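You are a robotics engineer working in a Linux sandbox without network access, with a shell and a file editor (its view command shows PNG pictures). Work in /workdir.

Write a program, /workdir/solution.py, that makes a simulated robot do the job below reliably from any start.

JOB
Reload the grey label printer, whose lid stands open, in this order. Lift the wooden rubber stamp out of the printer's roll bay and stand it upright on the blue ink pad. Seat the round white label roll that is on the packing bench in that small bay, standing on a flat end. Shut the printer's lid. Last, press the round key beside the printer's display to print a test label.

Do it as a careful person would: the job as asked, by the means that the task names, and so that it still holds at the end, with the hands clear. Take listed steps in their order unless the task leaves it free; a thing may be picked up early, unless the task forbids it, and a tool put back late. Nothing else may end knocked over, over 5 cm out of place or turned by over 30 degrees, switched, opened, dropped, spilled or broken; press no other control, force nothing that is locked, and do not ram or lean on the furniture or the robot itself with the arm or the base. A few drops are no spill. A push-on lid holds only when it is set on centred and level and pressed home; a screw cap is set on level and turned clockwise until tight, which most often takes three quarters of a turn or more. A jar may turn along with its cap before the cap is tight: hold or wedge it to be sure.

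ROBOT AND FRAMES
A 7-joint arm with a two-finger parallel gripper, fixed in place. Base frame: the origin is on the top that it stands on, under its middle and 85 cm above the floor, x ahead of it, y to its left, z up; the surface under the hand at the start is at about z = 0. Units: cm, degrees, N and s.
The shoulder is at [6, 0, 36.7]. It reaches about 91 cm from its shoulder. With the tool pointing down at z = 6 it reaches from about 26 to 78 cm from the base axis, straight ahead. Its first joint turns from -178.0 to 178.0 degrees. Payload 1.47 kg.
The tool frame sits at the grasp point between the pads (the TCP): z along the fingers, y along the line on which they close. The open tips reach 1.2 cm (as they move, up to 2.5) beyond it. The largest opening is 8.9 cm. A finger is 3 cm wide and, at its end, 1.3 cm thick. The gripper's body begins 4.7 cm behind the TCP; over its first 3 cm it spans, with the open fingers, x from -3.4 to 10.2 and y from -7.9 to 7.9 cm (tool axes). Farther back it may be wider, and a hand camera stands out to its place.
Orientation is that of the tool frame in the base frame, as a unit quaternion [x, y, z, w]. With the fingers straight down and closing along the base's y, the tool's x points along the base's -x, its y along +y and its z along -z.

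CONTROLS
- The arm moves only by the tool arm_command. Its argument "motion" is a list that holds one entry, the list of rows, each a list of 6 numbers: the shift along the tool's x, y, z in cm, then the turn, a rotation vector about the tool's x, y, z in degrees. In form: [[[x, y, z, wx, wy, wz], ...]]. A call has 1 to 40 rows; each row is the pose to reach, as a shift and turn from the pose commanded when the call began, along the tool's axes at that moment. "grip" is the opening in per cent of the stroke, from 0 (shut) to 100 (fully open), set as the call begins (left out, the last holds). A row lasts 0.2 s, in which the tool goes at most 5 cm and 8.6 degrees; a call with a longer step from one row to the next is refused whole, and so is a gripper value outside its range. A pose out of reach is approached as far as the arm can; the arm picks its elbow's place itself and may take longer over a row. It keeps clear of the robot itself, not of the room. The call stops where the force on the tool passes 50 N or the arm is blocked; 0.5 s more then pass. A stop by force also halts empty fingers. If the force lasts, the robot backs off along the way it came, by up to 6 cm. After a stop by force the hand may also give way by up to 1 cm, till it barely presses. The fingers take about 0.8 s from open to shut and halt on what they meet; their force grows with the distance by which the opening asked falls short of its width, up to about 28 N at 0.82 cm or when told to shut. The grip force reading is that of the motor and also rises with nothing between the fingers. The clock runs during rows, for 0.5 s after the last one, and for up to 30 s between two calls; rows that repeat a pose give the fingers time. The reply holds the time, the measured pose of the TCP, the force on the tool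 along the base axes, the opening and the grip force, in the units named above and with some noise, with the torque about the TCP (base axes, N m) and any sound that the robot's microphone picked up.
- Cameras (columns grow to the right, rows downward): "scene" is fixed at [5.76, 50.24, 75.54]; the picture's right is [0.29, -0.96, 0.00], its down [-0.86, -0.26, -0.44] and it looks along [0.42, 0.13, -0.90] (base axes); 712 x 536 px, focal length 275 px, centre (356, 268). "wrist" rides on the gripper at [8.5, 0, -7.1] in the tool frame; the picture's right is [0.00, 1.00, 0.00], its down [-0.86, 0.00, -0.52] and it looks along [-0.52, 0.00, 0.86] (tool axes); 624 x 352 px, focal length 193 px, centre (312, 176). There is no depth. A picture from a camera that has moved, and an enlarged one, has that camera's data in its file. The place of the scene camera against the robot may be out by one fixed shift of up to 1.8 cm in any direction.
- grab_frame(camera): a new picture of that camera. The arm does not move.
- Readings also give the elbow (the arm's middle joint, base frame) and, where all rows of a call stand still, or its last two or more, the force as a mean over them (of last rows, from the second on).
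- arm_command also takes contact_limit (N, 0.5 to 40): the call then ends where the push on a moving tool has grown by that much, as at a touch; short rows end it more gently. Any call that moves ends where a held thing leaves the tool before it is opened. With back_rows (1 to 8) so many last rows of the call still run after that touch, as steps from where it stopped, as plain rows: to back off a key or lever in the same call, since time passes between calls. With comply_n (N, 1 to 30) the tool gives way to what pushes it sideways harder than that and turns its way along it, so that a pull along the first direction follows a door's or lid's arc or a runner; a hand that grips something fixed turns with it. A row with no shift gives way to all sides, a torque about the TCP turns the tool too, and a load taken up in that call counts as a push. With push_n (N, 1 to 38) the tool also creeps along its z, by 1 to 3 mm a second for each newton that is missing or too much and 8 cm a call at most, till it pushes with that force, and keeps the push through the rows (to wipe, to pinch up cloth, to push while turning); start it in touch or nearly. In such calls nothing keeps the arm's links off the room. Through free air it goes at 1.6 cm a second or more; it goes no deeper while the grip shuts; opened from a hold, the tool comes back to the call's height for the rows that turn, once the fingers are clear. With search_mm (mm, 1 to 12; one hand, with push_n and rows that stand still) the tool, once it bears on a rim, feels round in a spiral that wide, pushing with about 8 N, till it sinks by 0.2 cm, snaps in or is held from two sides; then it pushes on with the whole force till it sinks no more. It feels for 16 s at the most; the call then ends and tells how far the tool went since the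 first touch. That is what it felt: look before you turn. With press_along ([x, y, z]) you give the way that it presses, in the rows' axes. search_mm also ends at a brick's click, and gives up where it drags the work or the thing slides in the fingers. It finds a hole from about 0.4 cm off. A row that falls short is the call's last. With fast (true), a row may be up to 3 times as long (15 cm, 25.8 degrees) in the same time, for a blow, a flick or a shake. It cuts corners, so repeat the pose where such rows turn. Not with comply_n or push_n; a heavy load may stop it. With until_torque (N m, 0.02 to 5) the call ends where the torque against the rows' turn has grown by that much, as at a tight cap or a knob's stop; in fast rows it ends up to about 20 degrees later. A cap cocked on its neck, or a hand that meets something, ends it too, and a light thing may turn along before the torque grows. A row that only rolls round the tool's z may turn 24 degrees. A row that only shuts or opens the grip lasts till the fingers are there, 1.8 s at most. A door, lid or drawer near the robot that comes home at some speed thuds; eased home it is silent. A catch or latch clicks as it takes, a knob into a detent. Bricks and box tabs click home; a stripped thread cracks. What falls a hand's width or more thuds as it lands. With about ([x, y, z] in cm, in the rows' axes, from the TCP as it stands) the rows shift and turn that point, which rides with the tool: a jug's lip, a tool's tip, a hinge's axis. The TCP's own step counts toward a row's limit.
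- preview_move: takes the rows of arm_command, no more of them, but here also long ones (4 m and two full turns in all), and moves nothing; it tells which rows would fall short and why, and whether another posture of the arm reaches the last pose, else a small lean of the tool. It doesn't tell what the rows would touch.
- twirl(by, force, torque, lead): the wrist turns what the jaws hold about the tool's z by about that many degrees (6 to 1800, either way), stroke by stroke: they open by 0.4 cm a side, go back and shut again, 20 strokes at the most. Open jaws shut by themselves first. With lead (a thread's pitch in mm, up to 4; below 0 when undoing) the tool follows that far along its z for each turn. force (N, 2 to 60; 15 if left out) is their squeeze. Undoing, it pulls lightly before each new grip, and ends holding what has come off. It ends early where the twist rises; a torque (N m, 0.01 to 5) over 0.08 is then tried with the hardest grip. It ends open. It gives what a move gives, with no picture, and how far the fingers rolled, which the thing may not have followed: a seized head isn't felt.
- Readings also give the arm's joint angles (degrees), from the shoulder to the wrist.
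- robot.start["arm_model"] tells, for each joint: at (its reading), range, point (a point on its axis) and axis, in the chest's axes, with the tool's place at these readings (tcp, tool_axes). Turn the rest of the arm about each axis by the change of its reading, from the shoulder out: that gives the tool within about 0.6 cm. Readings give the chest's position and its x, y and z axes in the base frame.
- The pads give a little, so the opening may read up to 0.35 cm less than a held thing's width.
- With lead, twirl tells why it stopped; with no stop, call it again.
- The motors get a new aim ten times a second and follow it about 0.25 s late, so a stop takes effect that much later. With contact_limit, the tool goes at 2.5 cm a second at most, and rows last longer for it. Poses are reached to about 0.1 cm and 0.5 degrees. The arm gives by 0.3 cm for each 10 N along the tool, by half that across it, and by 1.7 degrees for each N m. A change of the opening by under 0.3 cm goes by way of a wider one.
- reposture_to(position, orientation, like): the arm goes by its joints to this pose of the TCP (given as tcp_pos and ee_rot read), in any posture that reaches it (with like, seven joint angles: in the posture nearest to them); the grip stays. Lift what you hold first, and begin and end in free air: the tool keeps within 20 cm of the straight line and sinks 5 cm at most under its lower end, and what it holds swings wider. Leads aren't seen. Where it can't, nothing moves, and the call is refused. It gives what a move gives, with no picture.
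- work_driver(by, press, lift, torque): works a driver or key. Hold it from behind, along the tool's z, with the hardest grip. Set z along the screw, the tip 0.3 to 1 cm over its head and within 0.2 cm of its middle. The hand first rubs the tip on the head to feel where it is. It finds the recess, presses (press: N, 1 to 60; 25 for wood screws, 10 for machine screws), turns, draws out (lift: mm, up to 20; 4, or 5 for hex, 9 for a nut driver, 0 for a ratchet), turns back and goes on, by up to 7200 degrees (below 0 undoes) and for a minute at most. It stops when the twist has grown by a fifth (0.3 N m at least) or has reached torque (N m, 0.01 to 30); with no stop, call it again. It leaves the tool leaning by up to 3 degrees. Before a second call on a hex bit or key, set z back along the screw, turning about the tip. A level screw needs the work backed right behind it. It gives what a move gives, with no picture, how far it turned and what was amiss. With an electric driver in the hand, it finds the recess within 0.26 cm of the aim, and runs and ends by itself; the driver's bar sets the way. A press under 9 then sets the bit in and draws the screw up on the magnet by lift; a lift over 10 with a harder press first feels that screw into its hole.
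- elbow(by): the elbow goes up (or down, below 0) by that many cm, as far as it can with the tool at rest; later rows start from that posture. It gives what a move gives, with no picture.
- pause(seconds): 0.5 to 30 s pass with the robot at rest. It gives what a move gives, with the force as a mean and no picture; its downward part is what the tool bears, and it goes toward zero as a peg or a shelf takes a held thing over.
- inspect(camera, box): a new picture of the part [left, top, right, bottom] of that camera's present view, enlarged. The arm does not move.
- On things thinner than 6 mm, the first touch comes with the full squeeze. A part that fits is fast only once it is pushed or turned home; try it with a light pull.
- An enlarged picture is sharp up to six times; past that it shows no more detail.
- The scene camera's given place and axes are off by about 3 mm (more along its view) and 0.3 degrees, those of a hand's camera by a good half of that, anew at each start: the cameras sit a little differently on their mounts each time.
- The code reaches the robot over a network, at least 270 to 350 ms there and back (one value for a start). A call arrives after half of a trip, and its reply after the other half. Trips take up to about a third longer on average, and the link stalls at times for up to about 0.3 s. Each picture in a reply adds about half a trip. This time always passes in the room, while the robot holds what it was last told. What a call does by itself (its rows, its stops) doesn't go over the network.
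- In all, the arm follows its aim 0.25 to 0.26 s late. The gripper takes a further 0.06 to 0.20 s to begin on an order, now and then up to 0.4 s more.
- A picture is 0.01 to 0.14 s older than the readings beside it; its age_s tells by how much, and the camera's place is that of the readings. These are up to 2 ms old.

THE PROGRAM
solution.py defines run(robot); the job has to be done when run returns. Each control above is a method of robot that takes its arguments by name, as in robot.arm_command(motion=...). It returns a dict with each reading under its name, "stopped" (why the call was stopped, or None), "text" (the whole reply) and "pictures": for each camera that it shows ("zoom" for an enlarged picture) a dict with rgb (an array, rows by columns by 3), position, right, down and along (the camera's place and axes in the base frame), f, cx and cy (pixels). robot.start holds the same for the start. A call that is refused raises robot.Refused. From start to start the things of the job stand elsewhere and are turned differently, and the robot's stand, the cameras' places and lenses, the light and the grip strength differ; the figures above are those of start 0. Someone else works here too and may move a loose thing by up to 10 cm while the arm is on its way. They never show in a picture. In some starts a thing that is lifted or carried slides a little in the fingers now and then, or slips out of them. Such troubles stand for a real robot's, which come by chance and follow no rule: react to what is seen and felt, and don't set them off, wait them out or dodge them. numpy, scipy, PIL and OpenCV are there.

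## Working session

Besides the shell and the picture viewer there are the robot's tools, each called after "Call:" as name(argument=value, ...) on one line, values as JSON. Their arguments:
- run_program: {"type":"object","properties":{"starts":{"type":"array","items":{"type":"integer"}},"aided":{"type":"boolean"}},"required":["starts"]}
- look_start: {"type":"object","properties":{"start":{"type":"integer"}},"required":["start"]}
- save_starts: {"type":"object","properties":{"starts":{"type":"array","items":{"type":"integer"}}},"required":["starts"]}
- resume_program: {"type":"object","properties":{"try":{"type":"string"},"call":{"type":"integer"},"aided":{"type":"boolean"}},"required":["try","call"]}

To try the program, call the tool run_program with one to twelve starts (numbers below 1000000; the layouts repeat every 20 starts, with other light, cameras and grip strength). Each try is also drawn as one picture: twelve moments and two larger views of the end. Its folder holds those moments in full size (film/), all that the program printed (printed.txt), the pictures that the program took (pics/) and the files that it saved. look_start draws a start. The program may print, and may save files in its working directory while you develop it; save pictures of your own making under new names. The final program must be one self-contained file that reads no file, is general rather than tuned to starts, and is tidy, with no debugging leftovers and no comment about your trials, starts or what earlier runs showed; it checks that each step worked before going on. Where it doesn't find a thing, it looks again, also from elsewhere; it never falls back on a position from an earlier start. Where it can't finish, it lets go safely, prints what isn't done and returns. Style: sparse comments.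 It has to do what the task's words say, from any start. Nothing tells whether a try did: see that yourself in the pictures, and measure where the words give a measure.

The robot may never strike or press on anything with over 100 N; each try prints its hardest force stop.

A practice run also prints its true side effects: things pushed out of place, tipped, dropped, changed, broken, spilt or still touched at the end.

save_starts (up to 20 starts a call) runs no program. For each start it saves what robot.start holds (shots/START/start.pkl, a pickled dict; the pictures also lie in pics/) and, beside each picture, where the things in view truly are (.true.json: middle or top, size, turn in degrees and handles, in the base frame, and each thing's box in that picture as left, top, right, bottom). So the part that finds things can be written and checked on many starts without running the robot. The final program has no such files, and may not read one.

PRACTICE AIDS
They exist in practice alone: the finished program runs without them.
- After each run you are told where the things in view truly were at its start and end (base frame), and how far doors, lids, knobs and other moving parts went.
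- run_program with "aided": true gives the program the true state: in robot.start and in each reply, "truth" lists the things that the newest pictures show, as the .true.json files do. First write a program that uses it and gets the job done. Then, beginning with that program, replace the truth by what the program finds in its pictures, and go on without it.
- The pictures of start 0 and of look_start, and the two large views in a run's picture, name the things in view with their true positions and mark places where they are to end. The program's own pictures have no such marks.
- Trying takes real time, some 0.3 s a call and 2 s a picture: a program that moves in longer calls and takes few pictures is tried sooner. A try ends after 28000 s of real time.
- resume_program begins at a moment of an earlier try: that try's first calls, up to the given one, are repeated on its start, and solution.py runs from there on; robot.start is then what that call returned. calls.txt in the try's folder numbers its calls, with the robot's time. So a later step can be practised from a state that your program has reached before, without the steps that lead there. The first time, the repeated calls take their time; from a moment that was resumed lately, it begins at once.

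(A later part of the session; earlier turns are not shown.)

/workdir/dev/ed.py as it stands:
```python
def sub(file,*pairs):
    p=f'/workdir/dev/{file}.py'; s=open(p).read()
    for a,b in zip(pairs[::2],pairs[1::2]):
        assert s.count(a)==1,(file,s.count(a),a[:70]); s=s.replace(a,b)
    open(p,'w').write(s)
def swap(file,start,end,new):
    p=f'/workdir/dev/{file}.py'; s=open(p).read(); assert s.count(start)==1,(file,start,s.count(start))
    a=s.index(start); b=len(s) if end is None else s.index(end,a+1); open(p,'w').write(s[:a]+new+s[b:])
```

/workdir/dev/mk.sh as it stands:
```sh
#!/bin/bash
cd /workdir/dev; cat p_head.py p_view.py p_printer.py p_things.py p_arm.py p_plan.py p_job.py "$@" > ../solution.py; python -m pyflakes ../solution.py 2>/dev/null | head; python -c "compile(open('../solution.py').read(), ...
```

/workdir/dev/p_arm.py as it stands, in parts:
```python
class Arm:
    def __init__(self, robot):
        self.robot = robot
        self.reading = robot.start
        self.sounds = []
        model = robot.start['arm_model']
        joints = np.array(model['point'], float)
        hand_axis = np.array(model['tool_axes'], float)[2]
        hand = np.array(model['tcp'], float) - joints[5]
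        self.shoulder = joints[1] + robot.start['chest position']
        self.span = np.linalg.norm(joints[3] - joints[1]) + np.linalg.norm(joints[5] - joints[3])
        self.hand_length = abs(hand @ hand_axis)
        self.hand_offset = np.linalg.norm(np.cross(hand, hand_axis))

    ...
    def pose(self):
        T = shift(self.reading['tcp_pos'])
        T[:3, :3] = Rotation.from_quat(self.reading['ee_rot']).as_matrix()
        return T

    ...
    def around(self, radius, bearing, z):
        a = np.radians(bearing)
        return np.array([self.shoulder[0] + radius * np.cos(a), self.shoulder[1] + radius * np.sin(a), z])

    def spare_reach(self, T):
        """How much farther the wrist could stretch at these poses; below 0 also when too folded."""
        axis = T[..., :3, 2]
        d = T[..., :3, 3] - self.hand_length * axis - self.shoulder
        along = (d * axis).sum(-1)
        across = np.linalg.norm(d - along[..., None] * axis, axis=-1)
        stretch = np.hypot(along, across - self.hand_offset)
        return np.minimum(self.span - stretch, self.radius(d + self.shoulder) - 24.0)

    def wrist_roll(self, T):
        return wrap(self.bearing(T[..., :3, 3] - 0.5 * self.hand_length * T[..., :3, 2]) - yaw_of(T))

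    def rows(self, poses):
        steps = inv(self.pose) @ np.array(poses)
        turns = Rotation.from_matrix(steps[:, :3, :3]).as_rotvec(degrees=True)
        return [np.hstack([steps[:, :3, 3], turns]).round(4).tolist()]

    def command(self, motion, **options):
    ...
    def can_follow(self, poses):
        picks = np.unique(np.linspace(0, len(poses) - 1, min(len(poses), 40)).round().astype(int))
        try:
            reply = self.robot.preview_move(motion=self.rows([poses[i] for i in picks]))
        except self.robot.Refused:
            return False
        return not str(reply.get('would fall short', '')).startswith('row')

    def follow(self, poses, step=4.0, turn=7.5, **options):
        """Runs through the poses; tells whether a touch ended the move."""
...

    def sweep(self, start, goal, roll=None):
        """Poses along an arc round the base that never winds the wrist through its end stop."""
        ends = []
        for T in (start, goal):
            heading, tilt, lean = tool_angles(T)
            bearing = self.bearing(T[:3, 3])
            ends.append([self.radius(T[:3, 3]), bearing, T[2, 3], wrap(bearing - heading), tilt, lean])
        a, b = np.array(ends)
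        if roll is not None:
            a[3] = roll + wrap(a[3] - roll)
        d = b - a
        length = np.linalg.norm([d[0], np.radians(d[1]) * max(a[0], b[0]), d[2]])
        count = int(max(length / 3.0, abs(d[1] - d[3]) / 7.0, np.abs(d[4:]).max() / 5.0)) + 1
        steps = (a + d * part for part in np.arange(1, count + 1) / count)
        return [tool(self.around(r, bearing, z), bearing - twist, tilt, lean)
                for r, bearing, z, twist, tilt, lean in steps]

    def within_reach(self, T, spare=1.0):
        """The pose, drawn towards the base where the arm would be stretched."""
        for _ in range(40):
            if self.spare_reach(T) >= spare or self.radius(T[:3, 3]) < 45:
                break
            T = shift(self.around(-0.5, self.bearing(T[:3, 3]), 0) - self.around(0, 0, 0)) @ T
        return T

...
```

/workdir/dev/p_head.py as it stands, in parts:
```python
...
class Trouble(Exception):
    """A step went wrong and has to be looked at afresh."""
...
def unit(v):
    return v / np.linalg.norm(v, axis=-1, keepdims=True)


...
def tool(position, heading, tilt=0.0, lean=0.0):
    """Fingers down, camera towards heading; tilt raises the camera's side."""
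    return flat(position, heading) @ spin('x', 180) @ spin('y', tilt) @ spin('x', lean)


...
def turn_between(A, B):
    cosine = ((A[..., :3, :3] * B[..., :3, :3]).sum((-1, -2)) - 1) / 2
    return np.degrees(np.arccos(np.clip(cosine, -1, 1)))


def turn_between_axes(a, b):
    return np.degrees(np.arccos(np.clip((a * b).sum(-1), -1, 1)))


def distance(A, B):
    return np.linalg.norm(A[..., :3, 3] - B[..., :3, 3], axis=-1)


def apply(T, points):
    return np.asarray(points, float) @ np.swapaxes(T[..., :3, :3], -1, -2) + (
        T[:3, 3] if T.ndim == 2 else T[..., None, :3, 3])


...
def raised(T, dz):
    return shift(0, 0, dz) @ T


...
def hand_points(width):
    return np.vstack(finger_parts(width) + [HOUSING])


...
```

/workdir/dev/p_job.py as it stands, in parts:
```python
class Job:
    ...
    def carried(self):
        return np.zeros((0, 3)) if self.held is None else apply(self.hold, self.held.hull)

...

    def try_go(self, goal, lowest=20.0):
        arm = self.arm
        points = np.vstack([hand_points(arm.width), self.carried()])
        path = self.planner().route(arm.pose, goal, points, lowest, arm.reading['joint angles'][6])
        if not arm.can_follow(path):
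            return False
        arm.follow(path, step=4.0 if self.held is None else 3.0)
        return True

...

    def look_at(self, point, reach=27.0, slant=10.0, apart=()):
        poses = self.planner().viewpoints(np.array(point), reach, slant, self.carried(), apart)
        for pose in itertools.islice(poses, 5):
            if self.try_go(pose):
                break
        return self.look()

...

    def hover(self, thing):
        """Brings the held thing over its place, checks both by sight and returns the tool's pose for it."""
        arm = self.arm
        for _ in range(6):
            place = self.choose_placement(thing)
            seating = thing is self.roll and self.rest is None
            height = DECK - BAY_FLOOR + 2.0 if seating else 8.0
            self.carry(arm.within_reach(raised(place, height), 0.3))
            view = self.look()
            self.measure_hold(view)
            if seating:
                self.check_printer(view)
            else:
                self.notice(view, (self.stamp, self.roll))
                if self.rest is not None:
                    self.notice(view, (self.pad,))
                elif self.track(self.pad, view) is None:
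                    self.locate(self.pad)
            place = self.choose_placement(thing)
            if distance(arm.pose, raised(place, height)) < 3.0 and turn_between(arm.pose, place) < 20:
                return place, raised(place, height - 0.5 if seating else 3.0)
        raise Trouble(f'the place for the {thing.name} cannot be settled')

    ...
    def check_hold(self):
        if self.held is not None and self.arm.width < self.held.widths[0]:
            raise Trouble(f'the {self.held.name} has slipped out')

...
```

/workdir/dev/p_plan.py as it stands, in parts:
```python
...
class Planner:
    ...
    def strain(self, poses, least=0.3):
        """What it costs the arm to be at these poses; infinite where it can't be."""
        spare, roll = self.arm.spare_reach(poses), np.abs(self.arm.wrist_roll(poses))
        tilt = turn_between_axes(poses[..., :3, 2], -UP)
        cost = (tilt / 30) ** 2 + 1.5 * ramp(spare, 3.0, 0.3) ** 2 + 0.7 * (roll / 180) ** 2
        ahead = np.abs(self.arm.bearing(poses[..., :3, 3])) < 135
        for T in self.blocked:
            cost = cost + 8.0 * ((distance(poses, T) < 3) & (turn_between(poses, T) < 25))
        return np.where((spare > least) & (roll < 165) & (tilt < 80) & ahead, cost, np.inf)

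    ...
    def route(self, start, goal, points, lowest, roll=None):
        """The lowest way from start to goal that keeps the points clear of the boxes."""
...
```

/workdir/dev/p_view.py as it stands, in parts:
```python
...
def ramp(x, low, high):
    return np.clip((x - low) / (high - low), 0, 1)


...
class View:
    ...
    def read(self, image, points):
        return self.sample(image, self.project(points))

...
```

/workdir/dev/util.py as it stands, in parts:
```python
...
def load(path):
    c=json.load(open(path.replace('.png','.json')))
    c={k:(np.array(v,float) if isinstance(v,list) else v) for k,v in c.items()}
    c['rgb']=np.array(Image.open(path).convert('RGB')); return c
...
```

```bash
cd /workdir; cat > /tmp/e.py <<'E'
exec(open('/workdir/dev/ed.py').read())
sub('p_arm',
"""        self.span = np.linalg.norm(joints[3] - joints[1]) + np.linalg.norm(joints[5] - joints[3])
""",
"""        self.upper, self.lower = (np.linalg.norm(joints[i] - joints[3]) for i in (1, 5))
        self.kink = turn_between_axes(unit(joints[5] - joints[3]), np.array(model['axis'][4]))
""",
"np.minimum(self.span - stretch,","np.minimum(self.upper + self.lower - stretch,",
"""    def wrist_roll(self, T):
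""",
"""    def wrist_bend(self, T):
        \"\"\"About how far the tool points below the forearm's line, with the elbow up.\"\"\"
        axis = T[..., :3, 2]
        d = T[..., :3, 3] - self.hand_length * axis - self.shoulder
        pitch = np.arctan2(axis[..., 2], (axis[..., :2] * unit(d[..., :2])).sum(-1))
        out = np.linalg.norm(d[..., :2], axis=-1) + self.hand_offset * np.sin(pitch)
        up = d[..., 2] - self.hand_offset * np.cos(pitch)
        stretch = np.hypot(out, up)
        corner = np.arccos(np.clip((stretch ** 2 + self.lower ** 2 - self.upper ** 2) / (2 * stretch * self.lower), -1, 1))
        return np.degrees(np.arctan2(up, out) - corner - pitch) - self.kink

    def wrist_roll(self, T):
""",
"""        return [np.hstack([steps[:, :3, 3], turns]).round(4).tolist()]
""",
"""        for before, turn in zip(turns, turns[1:]):
            if np.linalg.norm(turn - before) > 180:
                turn -= 360 * unit(turn)
        return [np.hstack([steps[:, :3, 3], turns]).round(4).tolist()]
""",
"""    def sweep(self, start, goal, roll=None):
""",
"""    def is_twisted(self):
        _, _, swivel, _, forearm, bend, roll = self.reading['joint angles']
        return abs(swivel) > 80 or abs(forearm) > 85 or bend < -15 or abs(roll) > 160

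    def untwist(self, height):
        \"\"\"Rises and takes the plain posture, elbow up and tool down.\"\"\"
        for lift in np.arange(height - 5 - self.pose[2, 3], 0, -5.0):
            T = self.within_reach(raised(self.pose, lift))
            if self.can_follow([T]):
                self.follow([T])
                break
        bearing = float(self.bearing(self.pose[:3, 3]))
        T = tool(self.around(48, bearing, height), bearing)
        self.reading = self.robot.reposture_to(position=T[:3, 3].tolist(), like=[bearing, 0, 0, 100, 0, 80, 0],
                                               orientation=Rotation.from_matrix(T[:3, :3]).as_quat().tolist())

    def sweep(self, start, goal, roll=None):
""")
sub('p_plan',
"""        cost = (tilt / 30) ** 2 + 1.5 * ramp(spare, 3.0, 0.3) ** 2 + 0.7 * (roll / 180) ** 2
""",
"""        bend = self.arm.wrist_bend(poses)
        cost = ((tilt / 30) ** 2 + 1.5 * ramp(spare, 3.0, 0.3) ** 2 + 0.7 * (roll / 180) ** 2
                + 5.0 * ramp(bend, 15, -25) ** 2)
""",
"""            cost = cost + 8.0 * ((distance(poses, T) < 3) & (turn_between(poses, T) < 25))
""",
"""            near = np.linalg.norm(poses[..., :2, 3] - T[:2, 3], axis=-1) < 4
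            cost = cost + 8.0 * (near & (turn_between(poses, T) < 25))
""",
"(tilt < 80) & ahead","(tilt < 80) & (bend > -25) & ahead")
swap('p_job',"    def try_go(self, goal, lowest=20.0):","    def look_at(",
'''    def try_go(self, goal, lowest=20.0, gate=None):
        """Moves to a pose, by way of the gate if there is one; tells whether the arm could."""
        arm, planner = self.arm, self.planner()
        points = np.vstack([hand_points(arm.width), self.carried()])
        path = planner.route(arm.pose, goal if gate is None else gate, points, lowest, arm.reading['joint angles'][6])
        if gate is not None:
            path += planner.route(gate, goal, points, lowest)
        if arm.can_follow(path):
            arm.follow(path, step=4.0 if self.held is None else 3.0)
            self.check_hold()
            return True
        if not arm.is_twisted():
            return False
        arm.untwist(planner.floor + 40)
        return not arm.is_twisted() and self.try_go(goal, lowest, gate)

    def go(self, goal, lowest=20.0, gate=None):
        if not (self.try_go(goal, lowest, gate) or self.try_go(goal, lowest + 10)):
            self.blocked.append(goal)
            raise Trouble('the arm has no way to a pose')

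''')
swap('p_job',"        points = np.vstack([hand_points(arm.width), self.carried()])\n        planner, roll","    def hover(",
'''        gate = None
        if inside[0] != inside[1]:
            gate = (arm.pose if inside[0] else goal).copy()
            gate[:3, 3] = apply(self.printer, (-1.5, -21, lowest))
        self.go(goal, lowest, gate)

''')
E
python /tmp/e.py; dev/mk.sh t_log.py; cat > /tmp/b.py <<'E'
exec(open('/workdir/dev/ds.py').read())
class R: start=pickle.load(open('/workdir/shots/19/start.pkl','rb'))
arm=Arm(R); print(arm.kink)
rows=pickle.load(open('/tmp/joints.pkl','rb'))
a=np.array([(arm.wrist_bend(T),j[5],j[2],j[4]) for d,t,T,j,st in rows]); print(a[np.argsort(a[:,0])][[0,1,2,3,4,5,10,20,40,60,80,100,120,140]].round(0).tolist())
E
python /tmp/b.py
```

```text
1586 ../solution.py
12.750423638105744
[[-11.0, -7.0, -21.0, 82.0], [-0.0, 1.0, 5.0, 26.0], [6.0, 16.0, -32.0, 59.0], [7.0, 7.0, -12.0, 11.0], [7.0, 8.0, 26.0, -9.0], [10.0, 10.0, -7.0, -2.0], [17.0, 18.0, -40.0, 18.0], [21.0, 24.0, 42.0, -3.0], [36.0, 36.0, -14.0, 10.0], [45.0, 45.0, -4.0, 3.0], [51.0, 52.0, 19.0, -14.0], [54.0, 55.0, -20.0, 14.0], [57.0, 62.0, -36.0, 30.0], [64.0, 64.0, 20.0, -8.0]]
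```

Call:
run_program(starts=[22,24,25,26,28,29,30,31,32,34,35,39], aided=true)

```text
start 22: the program ran to its end; ended at 190 s after 111 calls; force stops 0; side effects: none; picture: runs/011_start22/film.png
truly, at the start (base frame, cm): rubber stamp middle [10.1, 60.7, 5.1], turned 45.0 degrees; ink pad top [56.4, 50.9, 1.4], turned 138.0 degrees; label roll middle [37.3, 41.0, 3.2], turned -137.0 degrees; printer lid middle [3.6, 67.1, 16.1], turned to 110.0 degrees (shut 0.0, open 110.0); print key middle [21.2, 55.9, 10.0], slid to -0.0 (shut 0.0, open 0.2); sponge middle [17.7, 30.4, 1.6]
truly, at the end (base frame, cm): rubber stamp middle [56.5, 51.0, 5.3], turned -44.0 degrees; ink pad top [56.4, 50.9, 1.4], turned 138.0 degrees; printer lid middle [9.8, 60.9, 10.8], turned to -0.0 degrees (shut 0.0, open 110.0); print key middle [21.2, 55.9, 10.0], slid to -0.0 (shut 0.0, open 0.2); label printer middle [14.5, 56.2, 5.0], turned 45.0 degrees; sponge middle [17.7, 30.4, 1.6]; roller outfeed button middle [-4.9, 40.3, 10.8], slid to -0.0 (shut 0.0, open 0.4); scale power key middle [37.8, 73.2, 5.2], slid to -0.0 (shut 0.0, open 0.2); label printer cord middle [-2.8, 56.2, 0.9]; roller return button middle [-9.2, 36.1, 10.8], slid to -0.0 (shut 0.0, open 0.4); speed dial middle [-11.4, 44.0, 11.4], turned to 60.0 degrees (shut 0.0, open 120.0); marker pen middle [-0.7, 29.0, 0.9], turned 51.0 degrees; check scale middle [27.4, 78.7, 3.5], turned 45.0 degrees; label printer plug middle [-10.3, 53.3, 5.0], turned 135.0 degrees; tare key middle [40.7, 76.0, 5.2], slid to -0.0 (shut 0.0, open 0.2); ink pad middle [54.0, 48.2, 0.8], turned 138.0 degrees
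truly, parts that move: printer lid turns from 0 (shut) to 110 (open) degrees: 110 at the start, -0 to 110 on the way, -0 at the end; print key slides from 0 (shut) to 2 (open) mm: -0 at the start, -0 to 1.2 on the way, -0 at the end; roller outfeed button slides from 0 (shut) to 4 (open) mm: -0 at the start, -0 to -0 on the way, -0 at the end; speed dial turns from 0 (shut) to 120 (open) degrees: 60 at the start, 60 to 60 on the way, 60 at the end; scale power key slides from 0 (shut) to 2 (open) mm: -0 at the start, -0 to -0 on the way, -0 at the end; roller return button slides from 0 (shut) to 4 (open) mm: -0 at the start, -0 to -0 on the way, -0 at the end; tare key slides from 0 (shut) to 2 (open) mm: -0 at the start, -0 to -0 on the way, -0 at the end; end barrier switch turns from 0 (shut) to 70 (open) degrees: 0 at the start, 0 to 0 on the way, 0 at the end
Done.

start 24: the program ran to its end; ended at 190 s after 113 calls; force stops 0; side effects: none; picture: runs/011_start24/film.png
truly, at the start (base frame, cm): rubber stamp middle [6.5, 64.2, 5.1], turned 45.0 degrees; ink pad top [51.6, 58.2, 1.4], turned -108.0 degrees; label roll middle [43.2, 47.6, 3.2], turned 49.0 degrees; printer roll bay top [6.5, 64.2, 1.2], turned 45.0 degrees; printer lid middle [0.1, 70.6, 16.1], turned to 110.0 degrees (shut 0.0, open 110.0); print key middle [17.7, 59.4, 10.0], slid to -0.0 (shut 0.0, open 0.2); roller return button middle [-12.7, 39.6, 10.8], slid to -0.0 (shut 0.0, open 0.4); reset button middle [-18.0, 34.3, 10.8], slid to -0.0 (shut 0.0, open 0.4); end barrier switch middle [-22.8, 39.7, 11.4], turned to 0.0 degrees (shut 0.0, open 70.0); roller outfeed button middle [-8.5, 43.8, 10.8], slid to -0.0 (shut 0.0, open 0.4); speed dial middle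 [-15.0, 47.5, 11.4], turned to 60.0 degrees (shut 0.0, open 120.0); stop button middle [-21.9, 30.4, 10.8], slid to -0.0 (shut 0.0, open 0.4); direction switch middle [-29.8, 32.7, 11.4], turned to 0.0 degrees (shut 0.0, open 70.0); start button middle [-25.8, 26.5, 10.8], slid to -0.0 (shut 0.0, open 0.4); emergency stop button middle [-31.8, 21.9, 13.0], slid to 0.0 (shut 0.0, open 1.2); main switch middle [-41.4, 31.5, 11.3], turned to 90.0 degrees (shut 0.0, open 90.0)
truly, at the end (base frame, cm): rubber stamp middle [51.5, 58.4, 5.3], turned -108.0 degrees; ink pad top [51.6, 58.2, 1.4], turned -108.0 degrees; printer lid middle [6.2, 64.5, 10.8], turned to -0.0 degrees (shut 0.0, open 110.0); print key middle [17.7, 59.4, 10.0], slid to -0.0 (shut 0.0, open 0.2); label printer middle [11.0, 59.7, 5.0], turned 45.0 degrees; sponge middle [14.1, 33.9, 1.6]; roller outfeed button middle [-8.5, 43.8, 10.8], slid to -0.0 (shut 0.0, open 0.4); scale power key middle [34.3, 76.7, 5.2], slid to -0.0 (shut 0.0, open 0.2); label printer cord middle [-6.3, 59.8, 0.9]; speed dial middle [-15.0, 47.5, 11.4], turned to 60.0 degrees (shut 0.0, open 120.0); check scale middle [23.9, 82.2, 3.5], turned 45.0 degrees; tare key middle [37.1, 79.5, 5.2], slid to -0.0 (shut 0.0, open 0.2); marker pen middle [-4.2, 32.5, 0.9], turned 51.0 degrees; label printer plug middle [-13.9, 56.8, 5.0], turned 135.0 degrees; batch card middle [2.5, 23.0, 0.0], turned 42.0 degrees; ink pad middle [55.1, 57.1, 0.8], turned -108.0 degrees
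truly, parts that move: printer lid turns from 0 (shut) to 110 (open) degrees: 110 at the start, -0 to 110 on the way, -0 at the end; print key slides from 0 (shut) to 2 (open) mm: -0 at the start, -0 to 1.2 on the way, -0 at the end; roller return button slides from 0 (shut) to 4 (open) mm: -0 at the start, -0 to -0 on the way, -0 at the end; reset button slides from 0 (shut) to 4 (open) mm: -0 at the start, -0 to -0 on the way, -0 at the end; end barrier switch turns from 0 (shut) to 70 (open) degrees: 0 at the start, 0 to 0 on the way, 0 at the end; roller outfeed button slides from 0 (shut) to 4 (open) mm: -0 at the start, -0 to -0 on the way, -0 at the end; speed dial turns from 0 (shut) to 120 (open) degrees: 60 at the start, 60 to 60 on the way, 60 at the end; stop button slides from 0 (shut) to 4 (open) mm: -0 at the start, -0 to -0 on the way, -0 at the end
Done.

start 25: the program ran to its end; ended at 206 s after 118 calls; force stops 0; side effects: none; picture: runs/011_start25/film.png
truly, at the start (base frame, cm): rubber stamp middle [10.1, 60.7, 5.1], turned 45.0 degrees; ink pad top [51.3, 37.0, 1.4], turned -1.0 degrees; label roll middle [42.3, 23.2, 3.2], turned -87.0 degrees; printer roll bay top [10.1, 60.7, 1.2], turned 45.0 degrees; printer lid middle [3.6, 67.1, 16.1], turned to 110.0 degrees (shut 0.0, open 110.0); print key middle [21.2, 55.9, 10.0], slid to -0.0 (shut 0.0, open 0.2); sponge middle [17.7, 30.4, 1.6]; roller outfeed button middle [-4.9, 40.3, 10.8], slid to -0.0 (shut 0.0, open 0.4); roller return button middle [-9.2, 36.1, 10.8], slid to -0.0 (shut 0.0, open 0.4); label printer middle [14.5, 56.2, 5.0], turned 45.0 degrees; batch card middle [6.0, 19.4, 0.0], turned 42.0 degrees; marker pen middle [-0.7, 29.0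, 0.9], turned 51.0 degrees; speed dial middle [-11.4, 44.0, 11.4], turned to 60.0 degrees (shut 0.0, open 120.0); reset button middle [-14.5, 30.8, 10.8], slid to -0.0 (shut 0.0, open 0.4)
truly, at the end (base frame, cm): rubber stamp middle [51.7, 36.3, 5.3], turned 1.0 degrees; ink pad top [51.3, 37.0, 1.4], turned -1.0 degrees; label roll middle [10.0, 60.4, 4.4], turned -127.0 degrees; printer lid middle [9.8, 60.9, 10.8], turned to -0.0 degrees (shut 0.0, open 110.0); print key middle [21.2, 55.9, 10.0], slid to -0.0 (shut 0.0, open 0.2); label printer middle [14.5, 56.2, 5.0], turned 45.0 degrees; sponge middle [17.7, 30.4, 1.6]; roller outfeed button middle [-4.9, 40.3, 10.8], slid to -0.0 (shut 0.0, open 0.4); roller return button middle [-9.2, 36.1, 10.8], slid to -0.0 (shut 0.0, open 0.4); label printer cord middle [-2.8, 56.2, 0.9]; speed dial middle [-11.4, 44.0, 11.4], turned to 60.0 degrees (shut 0.0, open 120.0); scale power key middle [37.8, 73.2, 5.2], slid to -0.0 (shut 0.0, open 0.2); marker pen middle [-0.7, 29.0, 0.9], turned 51.0 degrees; label printer plug middle [-10.3, 53.3, 5.0], turned 135.0 degrees; check scale middle [27.4, 78.7, 3.5], turned 45.0 degrees; ink pad middle [51.4, 40.6, 0.8], turned -1.0 degrees
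truly, parts that move: printer lid turns from 0 (shut) to 110 (open) degrees: 110 at the start, -0 to 110 on the way, -0 at the end; print key slides from 0 (shut) to 2 (open) mm: -0 at the start, -0 to 1.3 on the way, -0 at the end; roller outfeed button slides from 0 (shut) to 4 (open) mm: -0 at the start, -0 to -0 on the way, -0 at the end; roller return button slides from 0 (shut) to 4 (open) mm: -0 at the start, -0 to -0 on the way, -0 at the end; speed dial turns from 0 (shut) to 120 (open) degrees: 60 at the start, 60 to 60 on the way, 60 at the end; reset button slides from 0 (shut) to 4 (open) mm: -0 at the start, -0 to -0 on the way, -0 at the end; scale power key slides from 0 (shut) to 2 (open) mm: -0 at the start, -0 to -0 on the way, -0 at the end; tare key slides from 0 (shut) to 2 (open) mm: -0 at the start, -0 to -0 on the way, -0 at the end
Done.

start 26: the program ran to its end; ended at 196 s after 115 calls; force stops 0; side effects: none; picture: runs/011_start26/film.png
truly, at the start (base frame, cm): rubber stamp middle [10.1, 60.7, 5.1], turned 45.0 degrees; ink pad top [59.8, 51.5, 1.4], turned 96.0 degrees; label roll middle [37.1, 55.9, 3.2], turned -96.0 degrees; printer lid middle [3.6, 67.1, 16.1], turned to 110.0 degrees (shut 0.0, open 110.0); print key middle [21.2, 55.9, 10.0], slid to -0.0 (shut 0.0, open 0.2); roller outfeed button middle [-4.9, 40.3, 10.8], slid to -0.0 (shut 0.0, open 0.4); roller return button middle [-9.2, 36.1, 10.8], slid to -0.0 (shut 0.0, open 0.4); speed dial middle [-11.4, 44.0, 11.4], turned to 60.0 degrees (shut 0.0, open 120.0); reset button middle [-14.5, 30.8, 10.8], slid to -0.0 (shut 0.0, open 0.4); end barrier switch middle [-19.2, 36.2, 11.4], turned to 0.0 degrees (shut 0.0, open 70.0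); stop button middle [-18.4, 26.9, 10.8], slid to -0.0 (shut 0.0, open 0.4); direction switch middle [-26.3, 29.1, 11.4], turned to 0.0 degrees (shut 0.0, open 70.0); start button middle [-22.3, 23.0, 10.8], slid to -0.0 (shut 0.0, open 0.4); label printer plug middle [-10.3, 53.3, 5.0], turned 135.0 degrees; marker pen middle [-0.7, 29.0, 0.9], turned 51.0 degrees; emergency stop button middle [-28.3, 18.4, 13.0], slid to 0.0 (shut 0.0, open 1.2)
truly, at the end (base frame, cm): rubber stamp middle [60.0, 51.7, 5.3], turned -83.0 degrees; ink pad top [59.8, 51.5, 1.4], turned 96.0 degrees; printer lid middle [9.8, 60.9, 10.8], turned to -0.0 degrees (shut 0.0, open 110.0); print key middle [21.2, 55.9, 10.0], slid to -0.0 (shut 0.0, open 0.2); label printer middle [14.5, 56.2, 5.0], turned 45.0 degrees; sponge middle [17.7, 30.4, 1.6]; roller outfeed button middle [-4.9, 40.3, 10.8], slid to -0.0 (shut 0.0, open 0.4); scale power key middle [37.8, 73.2, 5.2], slid to -0.0 (shut 0.0, open 0.2); label printer cord middle [-2.8, 56.2, 0.9]; roller return button middle [-9.2, 36.1, 10.8], slid to -0.0 (shut 0.0, open 0.4); speed dial middle [-11.4, 44.0, 11.4], turned to 60.0 degrees (shut 0.0, open 120.0); marker pen middle [-0.7, 29.0, 0.9], turned 51.0 degrees; check scale middle [27.4, 78.7, 3.5], turned 45.0 degrees; label printer plug middle [-10.3, 53.3, 5.0], turned 135.0 degrees; tare key middle [40.7, 76.0, 5.2], slid to -0.0 (shut 0.0, open 0.2); batch card middle [6.0, 19.4, 0.0], turned 42.0 degrees
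truly, parts that move: printer lid turns from 0 (shut) to 110 (open) degrees: 110 at the start, -0 to 110 on the way, -0 at the end; print key slides from 0 (shut) to 2 (open) mm: -0 at the start, -0 to 1.2 on the way, -0 at the end; roller outfeed button slides from 0 (shut) to 4 (open) mm: -0 at the start, -0 to -0 on the way, -0 at the end; roller return button slides from 0 (shut) to 4 (open) mm: -0 at the start, -0 to -0 on the way, -0 at the end; speed dial turns from 0 (shut) to 120 (open) degrees: 60 at the start, 60 to 60 on the way, 60 at the end; reset button slides from 0 (shut) to 4 (open) mm: -0 at the start, -0 to -0 on the way, -0 at the end; end barrier switch turns from 0 (shut) to 70 (open) degrees: 0 at the start, 0 to 0 on the way, 0 at the end; stop button slides from 0 (shut) to 4 (open) mm: -0 at the start, -0 to -0 on the way, -0 at the end
Done.

start 28: the program ran to its end; ended at 193 s after 114 calls; force stops 0; side effects: none; picture: runs/011_start28/film.png
truly, at the start (base frame, cm): rubber stamp middle [10.1, 60.7, 5.1], turned 45.0 degrees; ink pad top [42.9, 54.6, 1.4], turned -96.0 degrees; label roll middle [32.4, 25.3, 3.2], turned 1.0 degrees; printer roll bay top [10.1, 60.7, 1.2], turned 45.0 degrees; printer lid middle [3.6, 67.1, 16.1], turned to 110.0 degrees (shut 0.0, open 110.0); print key middle [21.2, 55.9, 10.0], slid to -0.0 (shut 0.0, open 0.2); roller outfeed button middle [-4.9, 40.3, 10.8], slid to -0.0 (shut 0.0, open 0.4); speed dial middle [-11.4, 44.0, 11.4], turned to 60.0 degrees (shut 0.0, open 120.0); roller return button middle [-9.2, 36.1, 10.8], slid to -0.0 (shut 0.0, open 0.4); label printer plug middle [-10.3, 53.3, 5.0], turned 135.0 degrees; reset button middle [-14.5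, 30.8, 10.8], slid to -0.0 (shut 0.0, open 0.4); label printer middle [14.5, 56.2, 5.0], turned 45.0 degrees; label printer cord middle [-2.8, 56.2, 0.9]; marker pen middle [-0.7, 29.0, 0.9], turned 51.0 degrees
truly, at the end (base frame, cm): rubber stamp middle [43.1, 54.5, 5.3], turned 83.0 degrees; ink pad top [42.9, 54.6, 1.4], turned -96.0 degrees; label roll middle [10.1, 60.6, 4.4], turned -50.0 degrees; printer lid middle [9.8, 60.9, 10.8], turned to -0.0 degrees (shut 0.0, open 110.0); print key middle [21.2, 55.9, 10.0], slid to -0.0 (shut 0.0, open 0.2); label printer middle [14.5, 56.2, 5.0], turned 45.0 degrees; sponge middle [17.7, 30.4, 1.6]; roller outfeed button middle [-4.9, 40.3, 10.8], slid to -0.0 (shut 0.0, open 0.4); ink pad middle [46.4, 54.2, 0.8], turned -96.0 degrees; roller return button middle [-9.2, 36.1, 10.8], slid to -0.0 (shut 0.0, open 0.4); label printer cord middle [-2.8, 56.2, 0.9]; speed dial middle [-11.4, 44.0, 11.4], turned to 60.0 degrees (shut 0.0, open 120.0); scale power key middle [37.8, 73.2, 5.2], slid to -0.0 (shut 0.0, open 0.2); marker pen middle [-0.7, 29.0, 0.9], turned 51.0 degrees; label printer plug middle [-10.3, 53.3, 5.0], turned 135.0 degrees; check scale middle [27.4, 78.7, 3.5], turned 45.0 degrees
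truly, parts that move: printer lid turns from 0 (shut) to 110 (open) degrees: 110 at the start, -0 to 110 on the way, -0 at the end; print key slides from 0 (shut) to 2 (open) mm: -0 at the start, -0 to 1.2 on the way, -0 at the end; roller outfeed button slides from 0 (shut) to 4 (open) mm: -0 at the start, -0 to -0 on the way, -0 at the end; speed dial turns from 0 (shut) to 120 (open) degrees: 60 at the start, 60 to 60 on the way, 60 at the end; roller return button slides from 0 (shut) to 4 (open) mm: -0 at the start, -0 to -0 on the way, -0 at the end; reset button slides from 0 (shut) to 4 (open) mm: -0 at the start, -0 to -0 on the way, -0 at the end; scale power key slides from 0 (shut) to 2 (open) mm: -0 at the start, -0 to -0 on the way, -0 at the end; tare key slides from 0 (shut) to 2 (open) mm: -0 at the start, -0 to -0 on the way, -0 at the end
Done.

start 29: the program ran to its end; ended at 200 s after 113 calls; force stops 0; side effects: none; picture: runs/011_start29/film.png
truly, at the start (base frame, cm): rubber stamp middle [50.0, 45.8, 5.1], turned 0.0 degrees; ink pad top [62.8, 7.1, 1.4], turned 92.0 degrees; label roll middle [38.0, 1.2, 3.2], turned 79.0 degrees; printer roll bay top [50.0, 45.8, 1.2], turned 0.0 degrees; printer lid middle [50.0, 54.9, 16.1], turned to 110.0 degrees (shut 0.0, open 110.0); print key middle [54.5, 34.5, 10.0], slid to -0.0 (shut 0.0, open 0.2); reset button middle [11.5, 42.0, 10.8], slid to -0.0 (shut 0.0, open 0.4); end barrier switch middle [12.0, 49.2, 11.4], turned to 0.0 degrees (shut 0.0, open 70.0); roller return button middle [19.0, 42.0, 10.8], slid to -0.0 (shut 0.0, open 0.4); stop button middle [6.0, 42.0, 10.8], slid to -0.0 (shut 0.0, open 0.4); speed dial middle [23.0, 49.2, 11.4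], turned to 60.0 degrees (shut 0.0, open 120.0); direction switch middle [2.0, 49.2, 11.4], turned to 0.0 degrees (shut 0.0, open 70.0); roller outfeed button middle [25.0, 42.0, 10.8], slid to -0.0 (shut 0.0, open 0.4); start button middle [0.5, 42.0, 10.8], slid to -0.0 (shut 0.0, open 0.4); emergency stop button middle [-7.0, 43.0, 13.0], slid to 0.0 (shut 0.0, open 1.2); main switch middle [-7.0, 56.5, 11.3], turned to 90.0 degrees (shut 0.0, open 90.0)
truly, at the end (base frame, cm): rubber stamp middle [62.9, 7.4, 5.3], turned 94.0 degrees; ink pad top [62.8, 7.1, 1.4], turned 92.0 degrees; label roll middle [50.1, 45.8, 4.4], turned 19.0 degrees; printer lid middle [50.0, 46.2, 10.8], turned to -0.0 degrees (shut 0.0, open 110.0); print key middle [54.5, 34.5, 10.0], slid to -0.0 (shut 0.0, open 0.2); label printer middle [50.0, 39.5, 5.0], turned 0.0 degrees; sponge middle [34.0, 19.0, 1.6]; roller outfeed button middle [25.0, 42.0, 10.8], slid to -0.0 (shut 0.0, open 0.4); ink pad middle [59.2, 7.0, 0.8], turned 92.0 degrees; roller return button middle [19.0, 42.0, 10.8], slid to -0.0 (shut 0.0, open 0.4); label printer cord middle [37.8, 51.7, 0.9]; speed dial middle [23.0, 49.2, 11.4], turned to 60.0 degrees (shut 0.0, open 120.0); scale power key middle [78.5, 35.0, 5.2], slid to -0.0 (shut 0.0, open 0.2); marker pen middle [20.0, 31.0, 0.9], turned 6.0 degrees; label printer plug middle [30.4, 55.0, 5.0], turned 90.0 degrees; check scale middle [75.0, 46.3, 3.5], turned 0.0 degrees
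truly, parts that move: printer lid turns from 0 (shut) to 110 (open) degrees: 110 at the start, -0 to 110 on the way, -0 at the end; print key slides from 0 (shut) to 2 (open) mm: -0 at the start, -0 to 1.1 on the way, -0 at the end; reset button slides from 0 (shut) to 4 (open) mm: -0 at the start, -0 to -0 on the way, -0 at the end; end barrier switch turns from 0 (shut) to 70 (open) degrees: 0 at the start, 0 to 0 on the way, 0 at the end; roller return button slides from 0 (shut) to 4 (open) mm: -0 at the start, -0 to -0 on the way, -0 at the end; stop button slides from 0 (shut) to 4 (open) mm: -0 at the start, -0 to -0 on the way, -0 at the end; speed dial turns from 0 (shut) to 120 (open) degrees: 60 at the start, 60 to 60 on the way, 60 at the end; direction switch turns from 0 (shut) to 70 (open) degrees: 0 at the start, 0 to 0 on the way, 0 at the end
Done.

start 30: the program ran to its end; ended at 252 s after 152 calls; force stops 0; side effects: none; picture: runs/011_start30/film.png
truly, at the start (base frame, cm): rubber stamp middle [45.0, 45.8, 5.1], turned 0.0 degrees; ink pad top [86.8, 11.1, 1.4], turned 99.0 degrees; label roll middle [54.1, 9.3, 3.2], turned 53.0 degrees; printer roll bay top [45.0, 45.8, 1.2], turned 0.0 degrees; printer lid middle [45.0, 54.9, 16.1], turned to 110.0 degrees (shut 0.0, open 110.0); print key middle [49.5, 34.5, 10.0], slid to -0.0 (shut 0.0, open 0.2)
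truly, at the end (base frame, cm): rubber stamp middle [87.2, 11.3, 5.3], turned -82.0 degrees; ink pad top [86.8, 11.1, 1.4], turned 99.0 degrees; printer lid middle [45.0, 46.2, 10.8], turned to -0.0 degrees (shut 0.0, open 110.0); print key middle [49.5, 34.5, 10.0], slid to -0.0 (shut 0.0, open 0.2); label printer middle [45.0, 39.5, 5.0], turned 0.0 degrees; sponge middle [29.0, 19.0, 1.6]; roller outfeed button middle [20.0, 42.0, 10.8], slid to -0.0 (shut 0.0, open 0.4); scale power key middle [73.5, 35.0, 5.2], slid to -0.0 (shut 0.0, open 0.2); label printer cord middle [32.8, 51.7, 0.9]; roller return button middle [14.0, 42.0, 10.8], slid to -0.0 (shut 0.0, open 0.4); speed dial middle [18.0, 49.2, 11.4], turned to 60.0 degrees (shut 0.0, open 120.0); check scale middle [70.0, 46.3, 3.5], turned 0.0 degrees; tare key middle [77.5, 35.0, 5.2], slid to -0.0 (shut 0.0, open 0.2); marker pen middle [15.0, 31.0, 0.9], turned 6.0 degrees; label printer plug middle [25.4, 55.0, 5.0], turned 90.0 degrees; batch card middle [13.0, 19.5, 0.0], turned -3.0 degrees
truly, parts that move: printer lid turns from 0 (shut) to 110 (open) degrees: 110 at the start, -0 to 110 on the way, -0 at the end; print key slides from 0 (shut) to 2 (open) mm: -0 at the start, -0 to 1.2 on the way, -0 at the end; roller outfeed button slides from 0 (shut) to 4 (open) mm: -0 at the start, -0 to -0 on the way, -0 at the end; speed dial turns from 0 (shut) to 120 (open) degrees: 60 at the start, 60 to 60 on the way, 60 at the end; roller return button slides from 0 (shut) to 4 (open) mm: -0 at the start, -0 to -0 on the way, -0 at the end; scale power key slides from 0 (shut) to 2 (open) mm: -0 at the start, -0 to -0 on the way, -0 at the end; tare key slides from 0 (shut) to 2 (open) mm: -0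 at the start, -0 to -0 on the way, -0 at the end; end barrier switch turns from 0 (shut) to 70 (open) degrees: 0 at the start, 0 to 0 on the way, 0 at the end
Done.

start 31: the program ran to its end; ended at 197 s after 111 calls; force stops 0; side effects: none; picture: runs/011_start31/film.png
truly, at the start (base frame, cm): rubber stamp middle [50.0, 45.8, 5.1], turned 0.0 degrees; ink pad top [63.0, 19.5, 1.4], turned 155.0 degrees; label roll middle [63.0, -4.4, 3.2], turned -85.0 degrees; printer roll bay top [50.0, 45.8, 1.2], turned 0.0 degrees; printer lid middle [50.0, 54.9, 16.1], turned to 110.0 degrees (shut 0.0, open 110.0); print key middle [54.5, 34.5, 10.0], slid to -0.0 (shut 0.0, open 0.2); roller outfeed button middle [25.0, 42.0, 10.8], slid to -0.0 (shut 0.0, open 0.4); sponge middle [34.0, 19.0, 1.6]; roller return button middle [19.0, 42.0, 10.8], slid to -0.0 (shut 0.0, open 0.4); speed dial middle [23.0, 49.2, 11.4], turned to 60.0 degrees (shut 0.0, open 120.0); marker pen middle [20.0, 31.0, 0.9], turned 6.0 degrees; batch card middle [18.0, 19.5, 0.0], turned -3.0 degrees; label printer middle [50.0, 39.5, 5.0], turned 0.0 degrees
truly, at the end (base frame, cm): rubber stamp middle [62.9, 18.7, 5.3], turned -24.0 degrees; ink pad top [63.0, 19.5, 1.4], turned 155.0 degrees; printer lid middle [50.0, 46.2, 10.8], turned to -0.0 degrees (shut 0.0, open 110.0); print key middle [54.5, 34.5, 10.0], slid to -0.0 (shut 0.0, open 0.2); label printer middle [50.0, 39.5, 5.0], turned 0.0 degrees; ink pad middle [61.5, 16.2, 0.8], turned 155.0 degrees; sponge middle [34.0, 19.0, 1.6]; roller outfeed button middle [25.0, 42.0, 10.8], slid to -0.0 (shut 0.0, open 0.4); scale power key middle [78.5, 35.0, 5.2], slid to -0.0 (shut 0.0,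 open 0.2); label printer cord middle [37.8, 51.7, 0.9]; check scale middle [75.0, 46.3, 3.5], turned 0.0 degrees; marker pen middle [20.0, 31.0, 0.9], turned 6.0 degrees; tare key middle [82.5, 35.0, 5.2], slid to -0.0 (shut 0.0, open 0.2); label printer plug middle [30.4, 55.0, 5.0], turned 90.0 degrees; batch card middle [18.0, 19.5, 0.0], turned -3.0 degrees
truly, parts that move: printer lid turns from 0 (shut) to 110 (open) degrees: 110 at the start, -0 to 110 on the way, -0 at the end; print key slides from 0 (shut) to 2 (open) mm: -0 at the start, -0 to 1.1 on the way, -0 at the end; roller outfeed button slides from 0 (shut) to 4 (open) mm: -0 at the start, -0 to -0 on the way, -0 at the end; roller return button slides from 0 (shut) to 4 (open) mm: -0 at the start, -0 to -0 on the way, -0 at the end; speed dial turns from 0 (shut) to 120 (open) degrees: 60 at the start, 60 to 60 on the way, 60 at the end; scale power key slides from 0 (shut) to 2 (open) mm: -0 at the start, -0 to -0 on the way, -0 at the end; tare key slides from 0 (shut) to 2 (open) mm: -0 at the start, -0 to -0 on the way, -0 at the end; spray bottle trigger turns from 0 (shut) to 20 (open) degrees: -0 at the start, -0 to -0 on the way, -0 at the end
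Done.

start 32: the program ran to its end; ended at 191 s after 113 calls; force stops 0; side effects: none; picture: runs/011_start32/film.png
truly, at the start (base frame, cm): rubber stamp middle [34.2, 35.0, 0.1], turned 90.0 degrees; ink pad top [63.2, 54.7, -3.6], turned -92.0 degrees; label roll middle [74.0, 18.5, -1.8], turned 89.0 degrees; printer roll bay top [34.2, 35.0, -3.8], turned 90.0 degrees; printer lid middle [25.1, 35.0, 11.1], turned to 110.0 degrees (shut 0.0, open 110.0); print key middle [45.5, 39.5, 5.0], slid to -0.0 (shut 0.0, open 0.2); speed dial middle [30.8, 8.0, 6.4], turned to 60.0 degrees (shut 0.0, open 120.0); label printer plug middle [25.0, 15.4, 0.0], turned -180.0 degrees; label printer middle [40.5, 35.0, 0.0], turned 90.0 degrees; roller outfeed button middle [38.0, 10.0, 5.8], slid to -0.0 (shut 0.0, open 0.4); label printer cord middle [28.3, 22.8, -4.1]; roller return button middle [38.0, 4.0, 5.8], slid to -0.0 (shut 0.0, open 0.4); end barrier switch middle [30.8, -3.0, 6.4], turned to 0.0 degrees (shut 0.0, open 70.0); check scale middle [33.7, 60.0, -1.5], turned 90.0 degrees
truly, at the end (base frame, cm): rubber stamp middle [62.7, 54.1, 0.3], turned -82.0 degrees; ink pad top [63.2, 54.7, -3.6], turned -92.0 degrees; label roll middle [34.4, 34.8, -0.6], turned 108.0 degrees; printer lid middle [33.8, 35.0, 5.8], turned to -0.0 degrees (shut 0.0, open 110.0); print key middle [45.5, 39.5, 5.0], slid to -0.0 (shut 0.0, open 0.2); label printer middle [40.5, 35.0, 0.0], turned 90.0 degrees; sponge middle [61.0, 19.0, -3.4]; roller outfeed button middle [38.0, 10.0, 5.8], slid to -0.0 (shut 0.0, open 0.4); roller return button middle [38.0, 4.0, 5.8], slid to -0.0 (shut 0.0, open 0.4); speed dial middle [30.8, 8.0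, 6.4], turned to 60.0 degrees (shut 0.0, open 120.0); label printer cord middle [28.3, 22.8, -4.1]; ink pad middle [66.8, 54.5, -4.2], turned -92.0 degrees; label printer plug middle [25.0, 15.4, 0.0], turned -180.0 degrees; marker pen middle [49.0, 5.0, -4.1], turned 96.0 degrees; check scale middle [33.7, 60.0, -1.5], turned 90.0 degrees; batch card middle [60.5, 3.0, -5.0], turned 87.0 degrees
truly, parts that move: printer lid turns from 0 (shut) to 110 (open) degrees: 110 at the start, -0 to 110 on the way, -0 at the end; print key slides from 0 (shut) to 2 (open) mm: -0 at the start, -0 to 1.2 on the way, -0 at the end; speed dial turns from 0 (shut) to 120 (open) degrees: 60 at the start, 60 to 60 on the way, 60 at the end; roller outfeed button slides from 0 (shut) to 4 (open) mm: -0 at the start, -0 to -0 on the way, -0 at the end; roller return button slides from 0 (shut) to 4 (open) mm: -0 at the start, -0 to -0 on the way, -0 at the end; end barrier switch turns from 0 (shut) to 70 (open) degrees: 0 at the start, 0 to 0 on the way, 0 at the end; scale power key slides from 0 (shut) to 2 (open) mm: -0 at the start, -0 to -0 on the way, -0 at the end; tare key slides from 0 (shut) to 2 (open) mm: -0 at the start, -0 to -0 on the way, -0 at the end
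Done.

start 34: the program ran to its end; ended at 196 s after 114 calls; force stops 0; side effects: none; picture: runs/011_start34/film.png
truly, at the start (base frame, cm): rubber stamp middle [50.0, 45.8, 5.1], turned 0.0 degrees; ink pad top [79.2, 9.7, 1.4], turned 1.0 degrees; label roll middle [48.6, 13.9, 3.2], turned 121.0 degrees; printer roll bay top [50.0, 45.8, 1.2], turned 0.0 degrees; printer lid middle [50.0, 54.9, 16.1], turned to 110.0 degrees (shut 0.0, open 110.0); print key middle [54.5, 34.5, 10.0], slid to -0.0 (shut 0.0, open 0.2); roller outfeed button middle [25.0, 42.0, 10.8], slid to -0.0 (shut 0.0, open 0.4); roller return button middle [19.0, 42.0, 10.8], slid to -0.0 (shut 0.0, open 0.4); speed dial middle [23.0, 49.2, 11.4], turned to 60.0 degrees (shut 0.0, open 120.0); label printer middle [50.0, 39.5, 5.0], turned 0.0 degrees; sponge middle [34.0, 19.0, 1.6]
truly, at the end (base frame, cm): label roll middle [50.0, 45.8, 4.4], turned 54.0 degrees; printer lid middle [50.0, 46.2, 10.8], turned to -0.0 degrees (shut 0.0, open 110.0); print key middle [54.5, 34.5, 10.0], slid to -0.0 (shut 0.0, open 0.2); label printer middle [50.0, 39.5, 5.0], turned 0.0 degrees; sponge middle [34.0, 19.0, 1.6]; roller outfeed button middle [25.0, 42.0, 10.8], slid to -0.0 (shut 0.0, open 0.4); roller return button middle [19.0, 42.0, 10.8], slid to -0.0 (shut 0.0, open 0.4); label printer cord middle [37.8, 51.7, 0.9]; speed dial middle [23.0, 49.2, 11.4], turned to 60.0 degrees (shut 0.0, open 120.0); scale power key middle [78.5, 35.0, 5.2], slid to -0.0 (shut 0.0, open 0.2); marker pen middle [20.0, 31.0, 0.9], turned 6.0 degrees; label printer plug middle [30.4, 55.0, 5.0], turned 90.0 degrees; check scale middle [75.0, 46.3, 3.5], turned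 0.0 degrees; tare key middle [82.5, 35.0, 5.2], slid to -0.0 (shut 0.0, open 0.2); batch card middle [18.0, 19.5, 0.0], turned -3.0 degrees; reset button middle [11.5, 42.0, 10.8], slid to -0.0 (shut 0.0, open 0.4)
truly, parts that move: printer lid turns from 0 (shut) to 110 (open) degrees: 110 at the start, -0 to 110 on the way, -0 at the end; print key slides from 0 (shut) to 2 (open) mm: -0 at the start, -0 to 1.3 on the way, -0 at the end; roller outfeed button slides from 0 (shut) to 4 (open) mm: -0 at the start, -0 to -0 on the way, -0 at the end; roller return button slides from 0 (shut) to 4 (open) mm: -0 at the start, -0 to -0 on the way, -0 at the end; speed dial turns from 0 (shut) to 120 (open) degrees: 60 at the start, 60 to 60 on the way, 60 at the end; scale power key slides from 0 (shut) to 2 (open) mm: -0 at the start, -0 to -0 on the way, -0 at the end; tare key slides from 0 (shut) to 2 (open) mm: -0 at the start, -0 to -0 on the way, -0 at the end; spray bottle trigger turns from 0 (shut) to 20 (open) degrees: -0 at the start, -0 to -0 on the way, -0 at the end
Done.

start 35: the program ran to its end; ended at 367 s after 232 calls; force stops 0; side effects: none; picture: runs/011_start35/film.png
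truly, at the start (base frame, cm): rubber stamp middle [39.2, 30.0, 0.1], turned 90.0 degrees; ink pad top [79.2, 37.4, -3.6], turned -24.0 degrees; label roll middle [77.2, 21.2, -1.8], turned -25.0 degrees; printer roll bay top [39.2, 30.0, -3.8], turned 90.0 degrees; printer lid middle [30.1, 30.0, 11.1], turned to 110.0 degrees (shut 0.0, open 110.0); print key middle [50.5, 34.5, 5.0], slid to -0.0 (shut 0.0, open 0.2); spray bottle trigger middle [28.0, 71.3, 17.5], turned to -0.0 degrees (shut 0.0, open 20.0); check scale middle [38.7, 55.0, -1.5], turned 90.0 degrees; nut pouch middle [3.4, 57.0, 3.1], turned 88.0 degrees; label printer middle [45.5, 30.0, 0.0], turned 90.0 degrees
truly, at the end (base frame, cm): rubber stamp middle [79.5, 37.7, 0.3], turned -28.0 degrees; ink pad top [79.2, 37.4, -3.6], turned -24.0 degrees; label roll middle [39.3, 29.9, -0.6], turned 105.0 degrees; printer lid middle [38.8, 30.0, 5.8], turned to -0.0 degrees (shut 0.0, open 110.0); print key middle [50.5, 34.5, 5.0], slid to -0.0 (shut 0.0, open 0.2); label printer middle [45.5, 30.0, 0.0], turned 90.0 degrees; sponge middle [66.0, 14.0, -3.4]; roller outfeed button middle [43.0, 5.0, 5.8], slid to -0.0 (shut 0.0, open 0.4); roller return button middle [43.0, -1.0, 5.8], slid to -0.0 (shut 0.0, open 0.4); ink pad middle [80.7, 40.7, -4.2], turned -24.0 degrees; label printer cord middle [33.3, 17.8, -4.1]; speed dial middle [35.8, 3.0, 6.4], turned to 60.0 degrees (shut 0.0, open 120.0); marker pen middle [54.0, 0.0, -4.1], turned 96.0 degrees; label printer plug middle [30.0, 10.4, 0.0], turned -180.0 degrees; check scale middle [38.7, 55.0, -1.5], turned 90.0 degrees; batch card middle [65.5, -2.0, -5.0], turned 87.0 degrees
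truly, parts that move: printer lid turns from 0 (shut) to 110 (open) degrees: 110 at the start, -0 to 110 on the way, -0 at the end; print key slides from 0 (shut) to 2 (open) mm: -0 at the start, -0 to 1.2 on the way, -0 at the end; spray bottle trigger turns from 0 (shut) to 20 (open) degrees: -0 at the start, -0 to -0 on the way, -0 at the end; roller outfeed button slides from 0 (shut) to 4 (open) mm: -0 at the start, -0 to -0 on the way, -0 at the end; speed dial turns from 0 (shut) to 120 (open) degrees: 60 at the start, 60 to 60 on the way, 60 at the end; roller return button slides from 0 (shut) to 4 (open) mm: -0 at the start, -0 to -0 on the way, -0 at the end; scale power key slides from 0 (shut) to 2 (open) mm: -0 at the start, -0 to -0 on the way, -0 at the end; tare key slides from 0 (shut) to 2 (open) mm: -0 at the start, -0 to -0 on the way, -0 at the end
Trying again: the printer is not seen clearly
Trying again: the printer is not seen clearly
Trying again: the printer is not seen clearly
Done.

start 39: the program ran to its end; ended at 203 s after 115 calls; force stops 0; side effects: none; picture: runs/011_start39/film.png
truly, at the start (base frame, cm): rubber stamp middle [6.5, 64.2, 5.1], turned 45.0 degrees; ink pad top [56.8, 65.1, 1.4], turned -106.0 degrees; label roll middle [46.2, 40.9, 3.2], turned -71.0 degrees; printer lid middle [0.1, 70.6, 16.1], turned to 110.0 degrees (shut 0.0, open 110.0); print key middle [17.7, 59.4, 10.0], slid to -0.0 (shut 0.0, open 0.2)
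truly, at the end (base frame, cm): rubber stamp middle [57.1, 65.3, 5.3], turned -107.0 degrees; ink pad top [56.8, 65.1, 1.4], turned -106.0 degrees; printer lid middle [6.2, 64.5, 10.8], turned to -0.0 degrees (shut 0.0, open 110.0); print key middle [17.7, 59.4, 10.0], slid to -0.0 (shut 0.0, open 0.2); label printer middle [11.0, 59.7, 5.0], turned 45.0 degrees; sponge middle [14.1, 33.9, 1.6]; roller outfeed button middle [-8.5, 43.8, 10.8], slid to -0.0 (shut 0.0, open 0.4); scale power key middle [34.3, 76.7, 5.2], slid to -0.0 (shut 0.0, open 0.2); label printer cord middle [-6.3, 59.8, 0.9]; roller return button middle [-12.7, 39.6, 10.8], slid to -0.0 (shut 0.0, open 0.4); speed dial middle [-15.0, 47.5, 11.4], turned to 60.0 degrees (shut 0.0, open 120.0); check scale middle [23.9, 82.2, 3.5], turned 45.0 degrees; marker pen middle [-4.2, 32.5, 0.9], turned 51.0 degrees; tare key middle [37.1, 79.5, 5.2], slid to -0.0 (shut 0.0, open 0.2); label printer plug middle [-13.9, 56.8, 5.0], turned 135.0 degrees; batch card middle [2.5, 23.0, 0.0], turned 42.0 degrees
truly, parts that move: printer lid turns from 0 (shut) to 110 (open) degrees: 110 at the start, -0 to 110 on the way, -0 at the end; print key slides from 0 (shut) to 2 (open) mm: -0 at the start, -0 to 1.1 on the way, -0 at the end; roller outfeed button slides from 0 (shut) to 4 (open) mm: -0 at the start, -0 to -0 on the way, -0 at the end; speed dial turns from 0 (shut) to 120 (open) degrees: 60 at the start, 60 to 60 on the way, 60 at the end; roller return button slides from 0 (shut) to 4 (open) mm: -0 at the start, -0 to -0 on the way, -0 at the end; scale power key slides from 0 (shut) to 2 (open) mm: -0 at the start, -0 to -0 on the way, -0 at the end; tare key slides from 0 (shut) to 2 (open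) mm: -0 at the start, -0 to -0 on the way, -0 at the end; end barrier switch turns from 0 (shut) to 70 (open) degrees: 0 at the start, 0 to 0 on the way, 0 at the end
Done.
```

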